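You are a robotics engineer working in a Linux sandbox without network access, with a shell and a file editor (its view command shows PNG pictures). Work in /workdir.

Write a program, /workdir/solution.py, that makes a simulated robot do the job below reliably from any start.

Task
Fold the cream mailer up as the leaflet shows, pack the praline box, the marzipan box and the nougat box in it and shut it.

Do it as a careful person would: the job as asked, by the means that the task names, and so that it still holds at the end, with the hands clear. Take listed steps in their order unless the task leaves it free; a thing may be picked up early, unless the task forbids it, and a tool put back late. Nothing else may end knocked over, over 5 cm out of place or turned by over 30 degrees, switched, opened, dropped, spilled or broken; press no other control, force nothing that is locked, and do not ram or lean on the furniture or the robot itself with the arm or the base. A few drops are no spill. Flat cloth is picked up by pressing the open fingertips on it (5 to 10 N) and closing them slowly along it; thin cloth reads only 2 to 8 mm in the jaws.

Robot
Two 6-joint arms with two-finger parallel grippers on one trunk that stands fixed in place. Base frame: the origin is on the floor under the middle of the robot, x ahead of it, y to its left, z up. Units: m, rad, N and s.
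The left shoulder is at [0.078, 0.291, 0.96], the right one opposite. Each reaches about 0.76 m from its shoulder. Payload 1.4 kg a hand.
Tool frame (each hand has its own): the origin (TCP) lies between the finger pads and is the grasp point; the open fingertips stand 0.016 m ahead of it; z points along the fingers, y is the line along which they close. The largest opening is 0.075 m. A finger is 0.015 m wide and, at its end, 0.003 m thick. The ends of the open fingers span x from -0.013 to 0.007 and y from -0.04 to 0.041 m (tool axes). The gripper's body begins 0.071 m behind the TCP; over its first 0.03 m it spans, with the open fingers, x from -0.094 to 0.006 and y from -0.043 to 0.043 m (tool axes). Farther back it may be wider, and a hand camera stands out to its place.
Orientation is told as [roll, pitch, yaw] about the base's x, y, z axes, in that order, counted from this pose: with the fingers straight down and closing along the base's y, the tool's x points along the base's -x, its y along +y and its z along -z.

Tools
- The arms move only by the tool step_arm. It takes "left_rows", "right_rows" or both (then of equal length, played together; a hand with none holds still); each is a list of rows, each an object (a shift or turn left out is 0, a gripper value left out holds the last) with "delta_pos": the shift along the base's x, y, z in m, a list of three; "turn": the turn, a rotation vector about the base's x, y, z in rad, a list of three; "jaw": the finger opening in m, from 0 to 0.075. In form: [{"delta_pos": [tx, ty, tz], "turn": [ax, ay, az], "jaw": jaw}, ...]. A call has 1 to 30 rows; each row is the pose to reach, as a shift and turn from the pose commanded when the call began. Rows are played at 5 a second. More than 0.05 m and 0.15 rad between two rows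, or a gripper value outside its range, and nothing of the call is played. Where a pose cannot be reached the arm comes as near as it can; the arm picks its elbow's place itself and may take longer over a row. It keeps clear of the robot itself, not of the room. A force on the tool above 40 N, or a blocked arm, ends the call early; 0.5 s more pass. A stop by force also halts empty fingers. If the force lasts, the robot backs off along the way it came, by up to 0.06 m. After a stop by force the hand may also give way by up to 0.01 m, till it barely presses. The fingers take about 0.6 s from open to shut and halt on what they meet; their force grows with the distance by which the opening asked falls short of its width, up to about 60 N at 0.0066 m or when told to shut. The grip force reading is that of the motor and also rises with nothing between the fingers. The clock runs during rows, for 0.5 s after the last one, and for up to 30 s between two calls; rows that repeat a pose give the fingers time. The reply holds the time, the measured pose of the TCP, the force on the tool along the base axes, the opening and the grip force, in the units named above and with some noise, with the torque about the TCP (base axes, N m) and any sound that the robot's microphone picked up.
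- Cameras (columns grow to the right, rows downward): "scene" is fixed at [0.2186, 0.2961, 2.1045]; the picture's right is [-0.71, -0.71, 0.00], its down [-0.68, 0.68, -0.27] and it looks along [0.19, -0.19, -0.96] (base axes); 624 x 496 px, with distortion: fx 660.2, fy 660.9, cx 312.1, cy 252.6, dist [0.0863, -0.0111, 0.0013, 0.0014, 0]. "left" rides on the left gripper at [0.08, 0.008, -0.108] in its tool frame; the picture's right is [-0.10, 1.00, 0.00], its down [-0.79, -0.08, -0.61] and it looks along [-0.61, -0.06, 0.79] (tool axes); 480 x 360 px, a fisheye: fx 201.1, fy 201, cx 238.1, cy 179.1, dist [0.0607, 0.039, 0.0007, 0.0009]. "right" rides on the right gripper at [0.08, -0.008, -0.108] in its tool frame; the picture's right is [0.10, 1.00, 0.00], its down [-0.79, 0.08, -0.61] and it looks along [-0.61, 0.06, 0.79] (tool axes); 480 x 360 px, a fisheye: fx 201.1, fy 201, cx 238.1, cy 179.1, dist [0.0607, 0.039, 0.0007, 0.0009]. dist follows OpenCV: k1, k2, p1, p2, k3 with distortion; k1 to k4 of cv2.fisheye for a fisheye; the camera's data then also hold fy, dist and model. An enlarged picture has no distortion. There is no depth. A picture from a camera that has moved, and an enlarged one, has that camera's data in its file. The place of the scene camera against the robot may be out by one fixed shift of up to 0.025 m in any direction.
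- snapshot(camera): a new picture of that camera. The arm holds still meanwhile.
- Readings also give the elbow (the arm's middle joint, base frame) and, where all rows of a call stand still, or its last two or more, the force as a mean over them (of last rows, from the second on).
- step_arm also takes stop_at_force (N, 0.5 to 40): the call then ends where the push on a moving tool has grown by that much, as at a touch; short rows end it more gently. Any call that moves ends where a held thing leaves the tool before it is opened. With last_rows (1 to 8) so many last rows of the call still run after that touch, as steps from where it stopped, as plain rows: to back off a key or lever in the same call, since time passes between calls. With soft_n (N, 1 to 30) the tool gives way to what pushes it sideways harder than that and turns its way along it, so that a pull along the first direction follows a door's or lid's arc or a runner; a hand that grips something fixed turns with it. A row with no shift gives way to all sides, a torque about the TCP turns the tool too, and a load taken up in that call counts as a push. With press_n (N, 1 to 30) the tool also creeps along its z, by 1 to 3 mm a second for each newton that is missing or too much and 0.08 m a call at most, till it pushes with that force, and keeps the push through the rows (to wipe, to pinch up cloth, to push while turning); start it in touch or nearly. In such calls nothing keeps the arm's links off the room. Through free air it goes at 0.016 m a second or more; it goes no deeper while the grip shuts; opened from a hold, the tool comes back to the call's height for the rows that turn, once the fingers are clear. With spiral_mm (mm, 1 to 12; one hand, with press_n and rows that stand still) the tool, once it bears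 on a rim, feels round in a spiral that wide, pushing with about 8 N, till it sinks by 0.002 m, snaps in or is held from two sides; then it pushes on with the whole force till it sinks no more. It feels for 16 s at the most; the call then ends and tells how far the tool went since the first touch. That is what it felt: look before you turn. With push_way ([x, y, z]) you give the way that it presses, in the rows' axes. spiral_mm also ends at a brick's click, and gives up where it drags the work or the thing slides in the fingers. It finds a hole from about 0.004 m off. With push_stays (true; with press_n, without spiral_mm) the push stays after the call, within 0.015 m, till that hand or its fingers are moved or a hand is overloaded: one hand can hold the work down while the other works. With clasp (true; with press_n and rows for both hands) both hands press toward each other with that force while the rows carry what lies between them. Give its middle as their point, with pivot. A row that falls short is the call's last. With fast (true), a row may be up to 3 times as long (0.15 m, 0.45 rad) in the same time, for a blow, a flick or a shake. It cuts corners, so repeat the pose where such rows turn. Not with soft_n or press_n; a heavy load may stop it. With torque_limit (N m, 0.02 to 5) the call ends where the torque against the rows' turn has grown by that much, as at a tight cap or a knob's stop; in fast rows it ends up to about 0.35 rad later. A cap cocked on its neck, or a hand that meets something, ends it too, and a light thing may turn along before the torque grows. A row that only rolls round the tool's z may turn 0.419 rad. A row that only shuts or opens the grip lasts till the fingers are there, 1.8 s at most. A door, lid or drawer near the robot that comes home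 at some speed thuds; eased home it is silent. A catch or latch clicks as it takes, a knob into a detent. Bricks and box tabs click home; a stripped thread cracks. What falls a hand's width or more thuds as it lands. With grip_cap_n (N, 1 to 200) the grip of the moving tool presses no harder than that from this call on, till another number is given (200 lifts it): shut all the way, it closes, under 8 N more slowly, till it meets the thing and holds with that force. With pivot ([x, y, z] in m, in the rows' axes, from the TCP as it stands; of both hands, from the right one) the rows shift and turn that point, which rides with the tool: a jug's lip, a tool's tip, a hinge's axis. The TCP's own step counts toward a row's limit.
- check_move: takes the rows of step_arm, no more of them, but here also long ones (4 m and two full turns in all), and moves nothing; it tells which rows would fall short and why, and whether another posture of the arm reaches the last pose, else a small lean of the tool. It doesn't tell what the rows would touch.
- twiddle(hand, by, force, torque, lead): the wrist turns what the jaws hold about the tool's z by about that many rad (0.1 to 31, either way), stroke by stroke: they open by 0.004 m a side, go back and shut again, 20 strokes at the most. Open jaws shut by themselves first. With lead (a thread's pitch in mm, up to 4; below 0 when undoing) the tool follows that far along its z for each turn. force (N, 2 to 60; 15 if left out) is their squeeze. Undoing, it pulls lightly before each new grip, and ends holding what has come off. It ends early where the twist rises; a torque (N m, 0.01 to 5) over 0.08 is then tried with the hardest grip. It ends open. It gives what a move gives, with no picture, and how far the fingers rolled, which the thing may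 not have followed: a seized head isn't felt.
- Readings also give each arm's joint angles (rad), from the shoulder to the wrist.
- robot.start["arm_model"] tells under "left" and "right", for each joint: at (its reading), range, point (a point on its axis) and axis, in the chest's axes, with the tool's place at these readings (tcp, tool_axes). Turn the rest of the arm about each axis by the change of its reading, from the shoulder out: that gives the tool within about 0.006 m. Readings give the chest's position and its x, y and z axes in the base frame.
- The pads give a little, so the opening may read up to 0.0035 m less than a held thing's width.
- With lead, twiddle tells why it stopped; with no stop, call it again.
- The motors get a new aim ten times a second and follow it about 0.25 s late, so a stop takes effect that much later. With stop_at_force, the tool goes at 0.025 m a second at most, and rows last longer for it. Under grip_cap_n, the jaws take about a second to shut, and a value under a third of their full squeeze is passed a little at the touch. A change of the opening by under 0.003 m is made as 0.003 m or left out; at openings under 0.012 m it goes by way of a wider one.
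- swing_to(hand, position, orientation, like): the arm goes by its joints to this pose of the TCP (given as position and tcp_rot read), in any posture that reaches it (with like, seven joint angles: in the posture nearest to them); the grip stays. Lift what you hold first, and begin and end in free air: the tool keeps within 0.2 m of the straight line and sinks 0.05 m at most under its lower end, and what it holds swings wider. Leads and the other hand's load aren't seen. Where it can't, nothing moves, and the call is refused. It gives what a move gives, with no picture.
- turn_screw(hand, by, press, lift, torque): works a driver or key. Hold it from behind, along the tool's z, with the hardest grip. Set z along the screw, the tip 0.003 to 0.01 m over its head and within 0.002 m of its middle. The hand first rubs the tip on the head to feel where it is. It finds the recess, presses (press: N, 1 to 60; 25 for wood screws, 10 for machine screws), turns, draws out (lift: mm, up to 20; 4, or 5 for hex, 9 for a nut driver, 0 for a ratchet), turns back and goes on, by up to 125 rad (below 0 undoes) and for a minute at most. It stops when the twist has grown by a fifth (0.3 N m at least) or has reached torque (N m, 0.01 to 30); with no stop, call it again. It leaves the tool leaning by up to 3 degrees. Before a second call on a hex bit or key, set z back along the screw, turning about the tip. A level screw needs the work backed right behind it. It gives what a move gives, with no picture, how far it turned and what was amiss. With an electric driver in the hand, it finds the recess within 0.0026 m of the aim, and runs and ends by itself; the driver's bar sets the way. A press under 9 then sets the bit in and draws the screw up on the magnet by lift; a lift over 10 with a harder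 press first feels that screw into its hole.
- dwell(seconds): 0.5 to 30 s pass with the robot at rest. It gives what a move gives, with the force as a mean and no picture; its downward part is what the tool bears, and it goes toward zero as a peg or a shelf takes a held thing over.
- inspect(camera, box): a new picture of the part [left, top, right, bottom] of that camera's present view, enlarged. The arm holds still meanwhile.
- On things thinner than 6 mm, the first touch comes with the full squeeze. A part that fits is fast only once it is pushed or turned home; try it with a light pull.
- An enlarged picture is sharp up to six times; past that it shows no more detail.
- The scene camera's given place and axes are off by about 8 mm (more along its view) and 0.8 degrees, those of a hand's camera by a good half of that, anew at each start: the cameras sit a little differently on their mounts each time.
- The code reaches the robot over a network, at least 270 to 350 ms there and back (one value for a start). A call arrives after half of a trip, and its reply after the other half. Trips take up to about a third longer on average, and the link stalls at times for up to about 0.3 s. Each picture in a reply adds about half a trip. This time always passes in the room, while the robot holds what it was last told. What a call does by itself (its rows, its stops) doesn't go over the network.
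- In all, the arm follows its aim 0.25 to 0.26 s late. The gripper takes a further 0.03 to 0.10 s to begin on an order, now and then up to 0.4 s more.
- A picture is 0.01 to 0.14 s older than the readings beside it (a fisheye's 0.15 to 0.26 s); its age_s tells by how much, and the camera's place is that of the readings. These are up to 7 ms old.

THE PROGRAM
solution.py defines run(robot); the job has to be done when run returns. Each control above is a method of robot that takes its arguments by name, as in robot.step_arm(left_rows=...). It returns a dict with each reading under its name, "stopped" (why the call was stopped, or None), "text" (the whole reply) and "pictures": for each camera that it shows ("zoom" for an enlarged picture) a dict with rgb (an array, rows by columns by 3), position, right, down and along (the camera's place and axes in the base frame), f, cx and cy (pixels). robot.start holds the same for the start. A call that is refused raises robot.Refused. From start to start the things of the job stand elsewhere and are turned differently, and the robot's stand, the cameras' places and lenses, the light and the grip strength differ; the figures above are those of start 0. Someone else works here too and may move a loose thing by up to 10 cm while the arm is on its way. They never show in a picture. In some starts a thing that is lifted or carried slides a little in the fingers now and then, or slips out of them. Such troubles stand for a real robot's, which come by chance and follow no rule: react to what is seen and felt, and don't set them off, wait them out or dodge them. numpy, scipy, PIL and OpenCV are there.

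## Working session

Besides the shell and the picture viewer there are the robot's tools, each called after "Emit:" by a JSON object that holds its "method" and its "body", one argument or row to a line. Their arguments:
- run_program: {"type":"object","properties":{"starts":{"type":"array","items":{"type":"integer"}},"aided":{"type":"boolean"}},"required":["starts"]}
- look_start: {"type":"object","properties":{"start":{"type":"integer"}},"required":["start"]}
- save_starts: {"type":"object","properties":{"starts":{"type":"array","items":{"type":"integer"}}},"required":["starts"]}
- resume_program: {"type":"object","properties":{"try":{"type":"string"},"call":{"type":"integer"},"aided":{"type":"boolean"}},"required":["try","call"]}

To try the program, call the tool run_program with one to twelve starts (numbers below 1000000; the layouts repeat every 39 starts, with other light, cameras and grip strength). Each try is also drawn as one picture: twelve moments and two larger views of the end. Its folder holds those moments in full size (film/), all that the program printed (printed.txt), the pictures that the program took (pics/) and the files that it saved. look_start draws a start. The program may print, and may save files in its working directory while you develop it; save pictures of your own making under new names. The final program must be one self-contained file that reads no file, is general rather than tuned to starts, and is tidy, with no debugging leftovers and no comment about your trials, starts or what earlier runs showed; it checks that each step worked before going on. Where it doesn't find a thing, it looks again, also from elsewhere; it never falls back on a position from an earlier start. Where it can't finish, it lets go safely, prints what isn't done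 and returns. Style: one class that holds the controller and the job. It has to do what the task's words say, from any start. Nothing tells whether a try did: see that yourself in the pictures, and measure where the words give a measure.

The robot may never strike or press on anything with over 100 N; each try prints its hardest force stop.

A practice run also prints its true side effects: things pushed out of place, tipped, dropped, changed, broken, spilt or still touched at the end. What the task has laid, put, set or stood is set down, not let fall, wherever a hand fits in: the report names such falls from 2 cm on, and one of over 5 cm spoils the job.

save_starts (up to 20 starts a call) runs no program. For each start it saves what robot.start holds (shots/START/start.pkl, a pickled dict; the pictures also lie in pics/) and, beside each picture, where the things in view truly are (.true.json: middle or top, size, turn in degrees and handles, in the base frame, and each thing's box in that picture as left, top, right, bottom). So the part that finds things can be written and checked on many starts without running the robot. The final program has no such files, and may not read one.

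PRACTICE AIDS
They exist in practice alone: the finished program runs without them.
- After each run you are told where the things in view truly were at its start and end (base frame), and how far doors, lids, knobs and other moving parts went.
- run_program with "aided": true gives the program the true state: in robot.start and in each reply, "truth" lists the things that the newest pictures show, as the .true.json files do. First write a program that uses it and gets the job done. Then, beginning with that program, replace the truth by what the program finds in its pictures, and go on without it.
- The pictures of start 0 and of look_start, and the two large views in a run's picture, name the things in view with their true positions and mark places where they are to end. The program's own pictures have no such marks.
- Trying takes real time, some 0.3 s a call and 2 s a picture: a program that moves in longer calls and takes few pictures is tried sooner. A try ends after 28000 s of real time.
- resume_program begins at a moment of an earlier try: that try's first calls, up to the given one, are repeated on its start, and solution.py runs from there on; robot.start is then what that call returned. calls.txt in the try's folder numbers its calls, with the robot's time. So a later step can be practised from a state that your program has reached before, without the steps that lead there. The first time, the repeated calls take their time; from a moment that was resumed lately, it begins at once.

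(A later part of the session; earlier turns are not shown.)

```bash
cd /workdir; ls; ls dev; wc dev/job.py; grep -n "def \|^class " dev/job.py; cat solution.py | head -80
```

```text
dev
pics
runs
shots
solution.py
start0
__pycache__
ang.py
at.py
batch.sh
cal.pkl
ctl.py
dry.py
dryall.py
ed.py
exp.py
f.sh
feas.py
job.py
job_ctx10a.py
job_ctx12.py
job_ctx13.py
job_ctx14.py
job_ctx15.py
job_ctx4.py
job_ctx5.py
job_ctx9.py
layouts.pkl
layouts.py
lib.py
log.py
ltest.py
mont.py
o.sh
off.py
plot.py
replay.py
resume.txt
sol_full.py
vis.py
vtest.py
  2325  16546 136685 dev/job.py
72:def turn(vector):
76:def linked(axes, points, angles, parents):
88:def turn_of(matrix):
92:def unit(vector):
96:def wrapped(angle):
100:def sind(angle):
104:def cosd(angle):
108:def make_panels():
110:    def whole(half):
137:def outer_edge(name):
145:def raster(outlines, holes=()):
153:def look_up(table, uv, *index):
159:def covered(mask, uv, *index):
163:def make_hand():
179:def make_edges():
225:def project(view, points):
244:def sample(image, pixels):
250:class Setback(Exception):
254:class MailerJob:
255:    def __init__(self, robot):
277:    def learn_arm(self, hand):
291:    def read_pose(self, hand):
295:    def read_joints(self, hand):
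299:    def forward(self, hand, q):
305:    def inverse(self, hand, place, axes, q):
317:    def sag(self, hand, q):
322:    def true_pose(self, hand, q, state=None):
330:    def joints_for(self, hand, place, axes, guess):
340:    def pose(self, hand):
343:    def resync(self, hand):
348:    def anchor(self, hand):
356:    def plan(self, hand, aims, pace):
386:    def reach(self, hand, place, axes, guess):
392:    def leverage(self, hand, row):
397:    def command(self, hand, row):
405:    def force(self, hand):
412:    def move(self, ways, pace=30, trimmed=False, cap=200):
424:    def travel(self, ways):
435:    def correct(self, hand, firm=None):
445:    def steer(self, hand, aims, chunk=3, pace=8, within=2.0, tries=3, trimmed=False, cap=200):
458:    def cut_up(self, orders):
469:    def play(self, orders, cap):
498:    def harmless(self, stop):
507:    def fold(self, name):
510:    def set_folds(self, folds):
514:    def basis(self):
517:    def world(self, point):
520:    def local(self, point):
524:    def attitude(heading=0.0, lean_u=0.0, lean_v=0.0):
529:    def aim(self, point, axes=None, jaw=None, force=(0, 0, 0), torque=(0, 0, 0), at=(0, 0, 16), **more):
543:    def frames(self, state=None):
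550:    def make_view(self, camera, picture):
562:    def unhidden(self, view):
578:    def snap(self, camera):
581:    def camera_pose(self, view, state):
587:    def seat_camera(self, hand, views):
600:        def seated(change):
603:        def pixels(change, points):
624:    def edge_points(self, rots, shifts, eye, pick=slice(None)):
636:    def crossings(rots, shifts, eye, points):
644:    def edges_in_sight(self, view, state, every=1):
661:    def pixel_values(image, pixels, *index):
665:    def match_edges(self, view, state, reach):
688:    def edge_maps(view, spread):
699:    def support(self, views, state, moves=np.zeros((1, 2))):
709:    def search(self, views):
713:        def around(k, step):
736:    def sweep(self, views):
751:    def edge_system(self, view, state, match):
767:    def camera_twists(self, view, state):
772:    def loosen(self, shift, yaw, folds=np.zeros(len(NAMES))):
776:    def track(self, views, reaches=(4, 3, 2, 2), start=None):
802:    def top_view(self, view, height, pitch):
812:    def tints(self, view):
814:        def split(colour):
825:    def off_blank(self, points):
829:    def find_table_edge(self, views):
841:    def find_leaflet(self, view):
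859:    def treat_evidence(self, view, name):
861:        def above(value, limit, width):
875:    def search_treat(self, view, name, height):
897:    def fit_treat(self, views, name, centre, yaw):
920:    def search_blank(self, view, near=None):
949:    def scene(self, folds, place=None, tip=("front", 0.0)):
959:    def body(self, hand, q, jaw):
967:    def obstacle(self, hand):
970:    def room(self, points, scene, touch, other, least=-np.inf):
990:    def slack(self, hand, q):
996:    def own_room(self, hand, q):
1004:    def rehearse(self, hand, aims, other=None, least=0.0):
1026:    def insist(self, plan, *given):
1036:    def go_to(self, hand, aim):
1038:        def detours(axes):
1067:    def get_to(self, hand, aim):
1076:    def vantage(self, hand, target, far, ahead, aside, spin=0):
1087:    def park(self, hand, first=0):
1098:    def survey(self):
1124:    def lookout(x, y, lean):
1127:    def overview(self):
1140:    def calibrate(self, hand):
1160:    def take_bearings(self, view):
1173:    def apart(first, second):
1177:    def locate(self, views, thorough=False):
1211:    def led(self):
1215:    def free(self):
1218:    def glance(self, hand):
1224:    def look(self):
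1235:    def spot_treat(self, view, name):
1248:    def find_treat(self, name):
1261:    def course(self, *stops, step=8):
1271:    def at_rest(self, path):
1281:    def effort(self, name, aim, folds, rests, press):
1295:    def grasp(spot, into, side):
1300:    def pinches(self, name):
1319:    def on_panel(name, grasp, scene, jaw=0.0, back=0.0, **more):
1325:    def find_hold(self, hand, bodies, scenes, spots):
1347:    def press(self, hand, aim, force):
1352:    def landing(aim, force):
1357:    def let_go(self, *hands):
1362:    def plan_grip(self, hand, name, start, scenes, bodies):
1375:    def clear_of(name):
1379:    def pinch(self, hand, name, grasp):
1388:    def gripping(self, hand):
1391:    def check_pinch(self, hand):
1395:    def holding(self, hand, scene, press=0.0, **more):
1398:    def lead(self, hand, path, press=0.0, stay=0, heave=lambda folds: 0.0):
1411:    def sprung(self):
1415:    def relax(self, hand):
1418:    def tow(self, hand, goal):
1426:    def release(self, hand):
1432:    def leeway(self, places):
1443:    def suppose(self, places, plan):
1456:    def places_near(self, x, y, yaw, inset=0.06):
1463:    def flat_places(self):
1470:    def arrange(self, plan, places, within=np.inf):
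1482:    def bring(self, goal):
1496:    def route(self, goal):
1513:    def plan_slide(self, places):
1545:    def slide(self, places, force=8.0):
1561:    def leant(self, hand, point):
1569:    def by_flap(self, name, axes, far, height, jaw=28, force=(0, 0), aside=0.0, **more):
1576:    def lift_by_edge(self, hand, name, axes, push):
1578:        def at(angle, force=(0, 0), gap=0.0, rows=1):
1593:    def push_over(self, name, axes, first, last, aside=0.0):
1598:        def at(angle, gap, pushing):
1612:    def bodies(self, hand, aims, other=None):
1617:    def wing_axes(self, aims_for, leans):
1631:    def plan_wing(self):
1640:    def raise_wing(self):
1660:    def plan_back(self):
1677:    def raise_back(self):
1697:    def plan_crease(self, grasp):
1708:    def crease_front(self):
1710:        def plan(start):
1719:        def plan_from_here():
1740:    def plan_push(self):
1757:    def push_aims(self, grasp, angle):
1761:    def farthest(self, hand, name, grasp, first):
1765:    def push_front(self):
1790:    def thread(self, hand, station, keys, ways):
1804:        def blocked(i, first, second):
1825:    def touching(self, name, spot, axes, scene, gap=0.0, force=0.0, back=0.0, **more):
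1834:    def swayed(self, name, angle):
1841:    def plan_swing(self, hand, name, last):
1848:        def station(angle, axes):
1856:    def push_spot(self, hand, name):
1862:    def swing_aims(self, hand, name, turning, last):
1867:        def at(angle, gap=0.0, share=0.0, back=0.0, sway=last):
1877:    def swing_flap(self, hand, name, last):
1889:    def roll_aims(self, side, along, lean_v, under):
1897:        def axes(lean):
1929:    def plan_roll(self, hand, other=None):
1942:    def roll_side(self, hand):
1967:    def find_top(self, hand, u, v, scenes, bodies, inset=0.0):
1981:    def press_top(self, hand, aim, force):
1988:    def plan_side(self, hand, start):
2003:    def loose_ears(self, side):
2006:    def joints_at(self, hand, aim):
2009:    def take_front(self, side):
2011:        def plan():
2023:    def rolled(self, side):
2026:    def press_side(self, hand):
2037:    def latch(self, folds):
2048:    def loose_flaps(self, hand):
2052:    def plan_flaps(self, hand):
2057:        def plan(held, lid):
2075:    def fold_flaps(self, hand):
2086:    def box_places(self):
2089:    def shut_aims(self, u, heading, lean_u):
2093:        def at(lid, tuck, lean, jaw=None, push=2.0, gap=0.0, up=0.0, **more):
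2110:    def plan_shut(self):
2125:    def shut(self):
2149:    def pick_aims(self, name, way):
2159:    def place_aims(self, name, way, lean):
2166:    def plan_pick(self, name):
2176:    def plan_place(self, name, way):
2183:    def pack(self, name):
2199:    def look_inside(self, name):
2217:    def tints_at(self, view, points):
2224:    def carry(self, name, way, lean):
2253:    def check_grip(self, name):
2259:    def height_of(self, name):
2264:    def next_step(self):
2292:    def let_go_of_all(self):
2306:    def work(self):
import os, sys
os.environ['OMP_NUM_THREADS']='1'
sys.path.insert(0,'/workdir/dev')
import cv2; cv2.setNumThreads(1)
from exp import *
def run(robot):
    out=sys.stdout; sys.stdout=open('out.txt','w',buffering=1); job.MOST_TRIES=4
    spec=open('/workdir/dev/resume.txt').read().split('\n')
    try:
        if 'arm_model' not in robot.start or robot.start.get('clock',1)>0.5:
            name,call=spec[0].split(); J=X(robot,(name,int(call))); J.tries=Counter(); exec('\n'.join(spec[1:]))
        else:
            J=X(robot); J.survey()
        print('LEFT',J.work(),J.reading['clock'])
    except SystemExit: pass
    except Exception:
        import traceback; traceback.print_exc(file=sys.stdout)
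    sys.stdout=out
```

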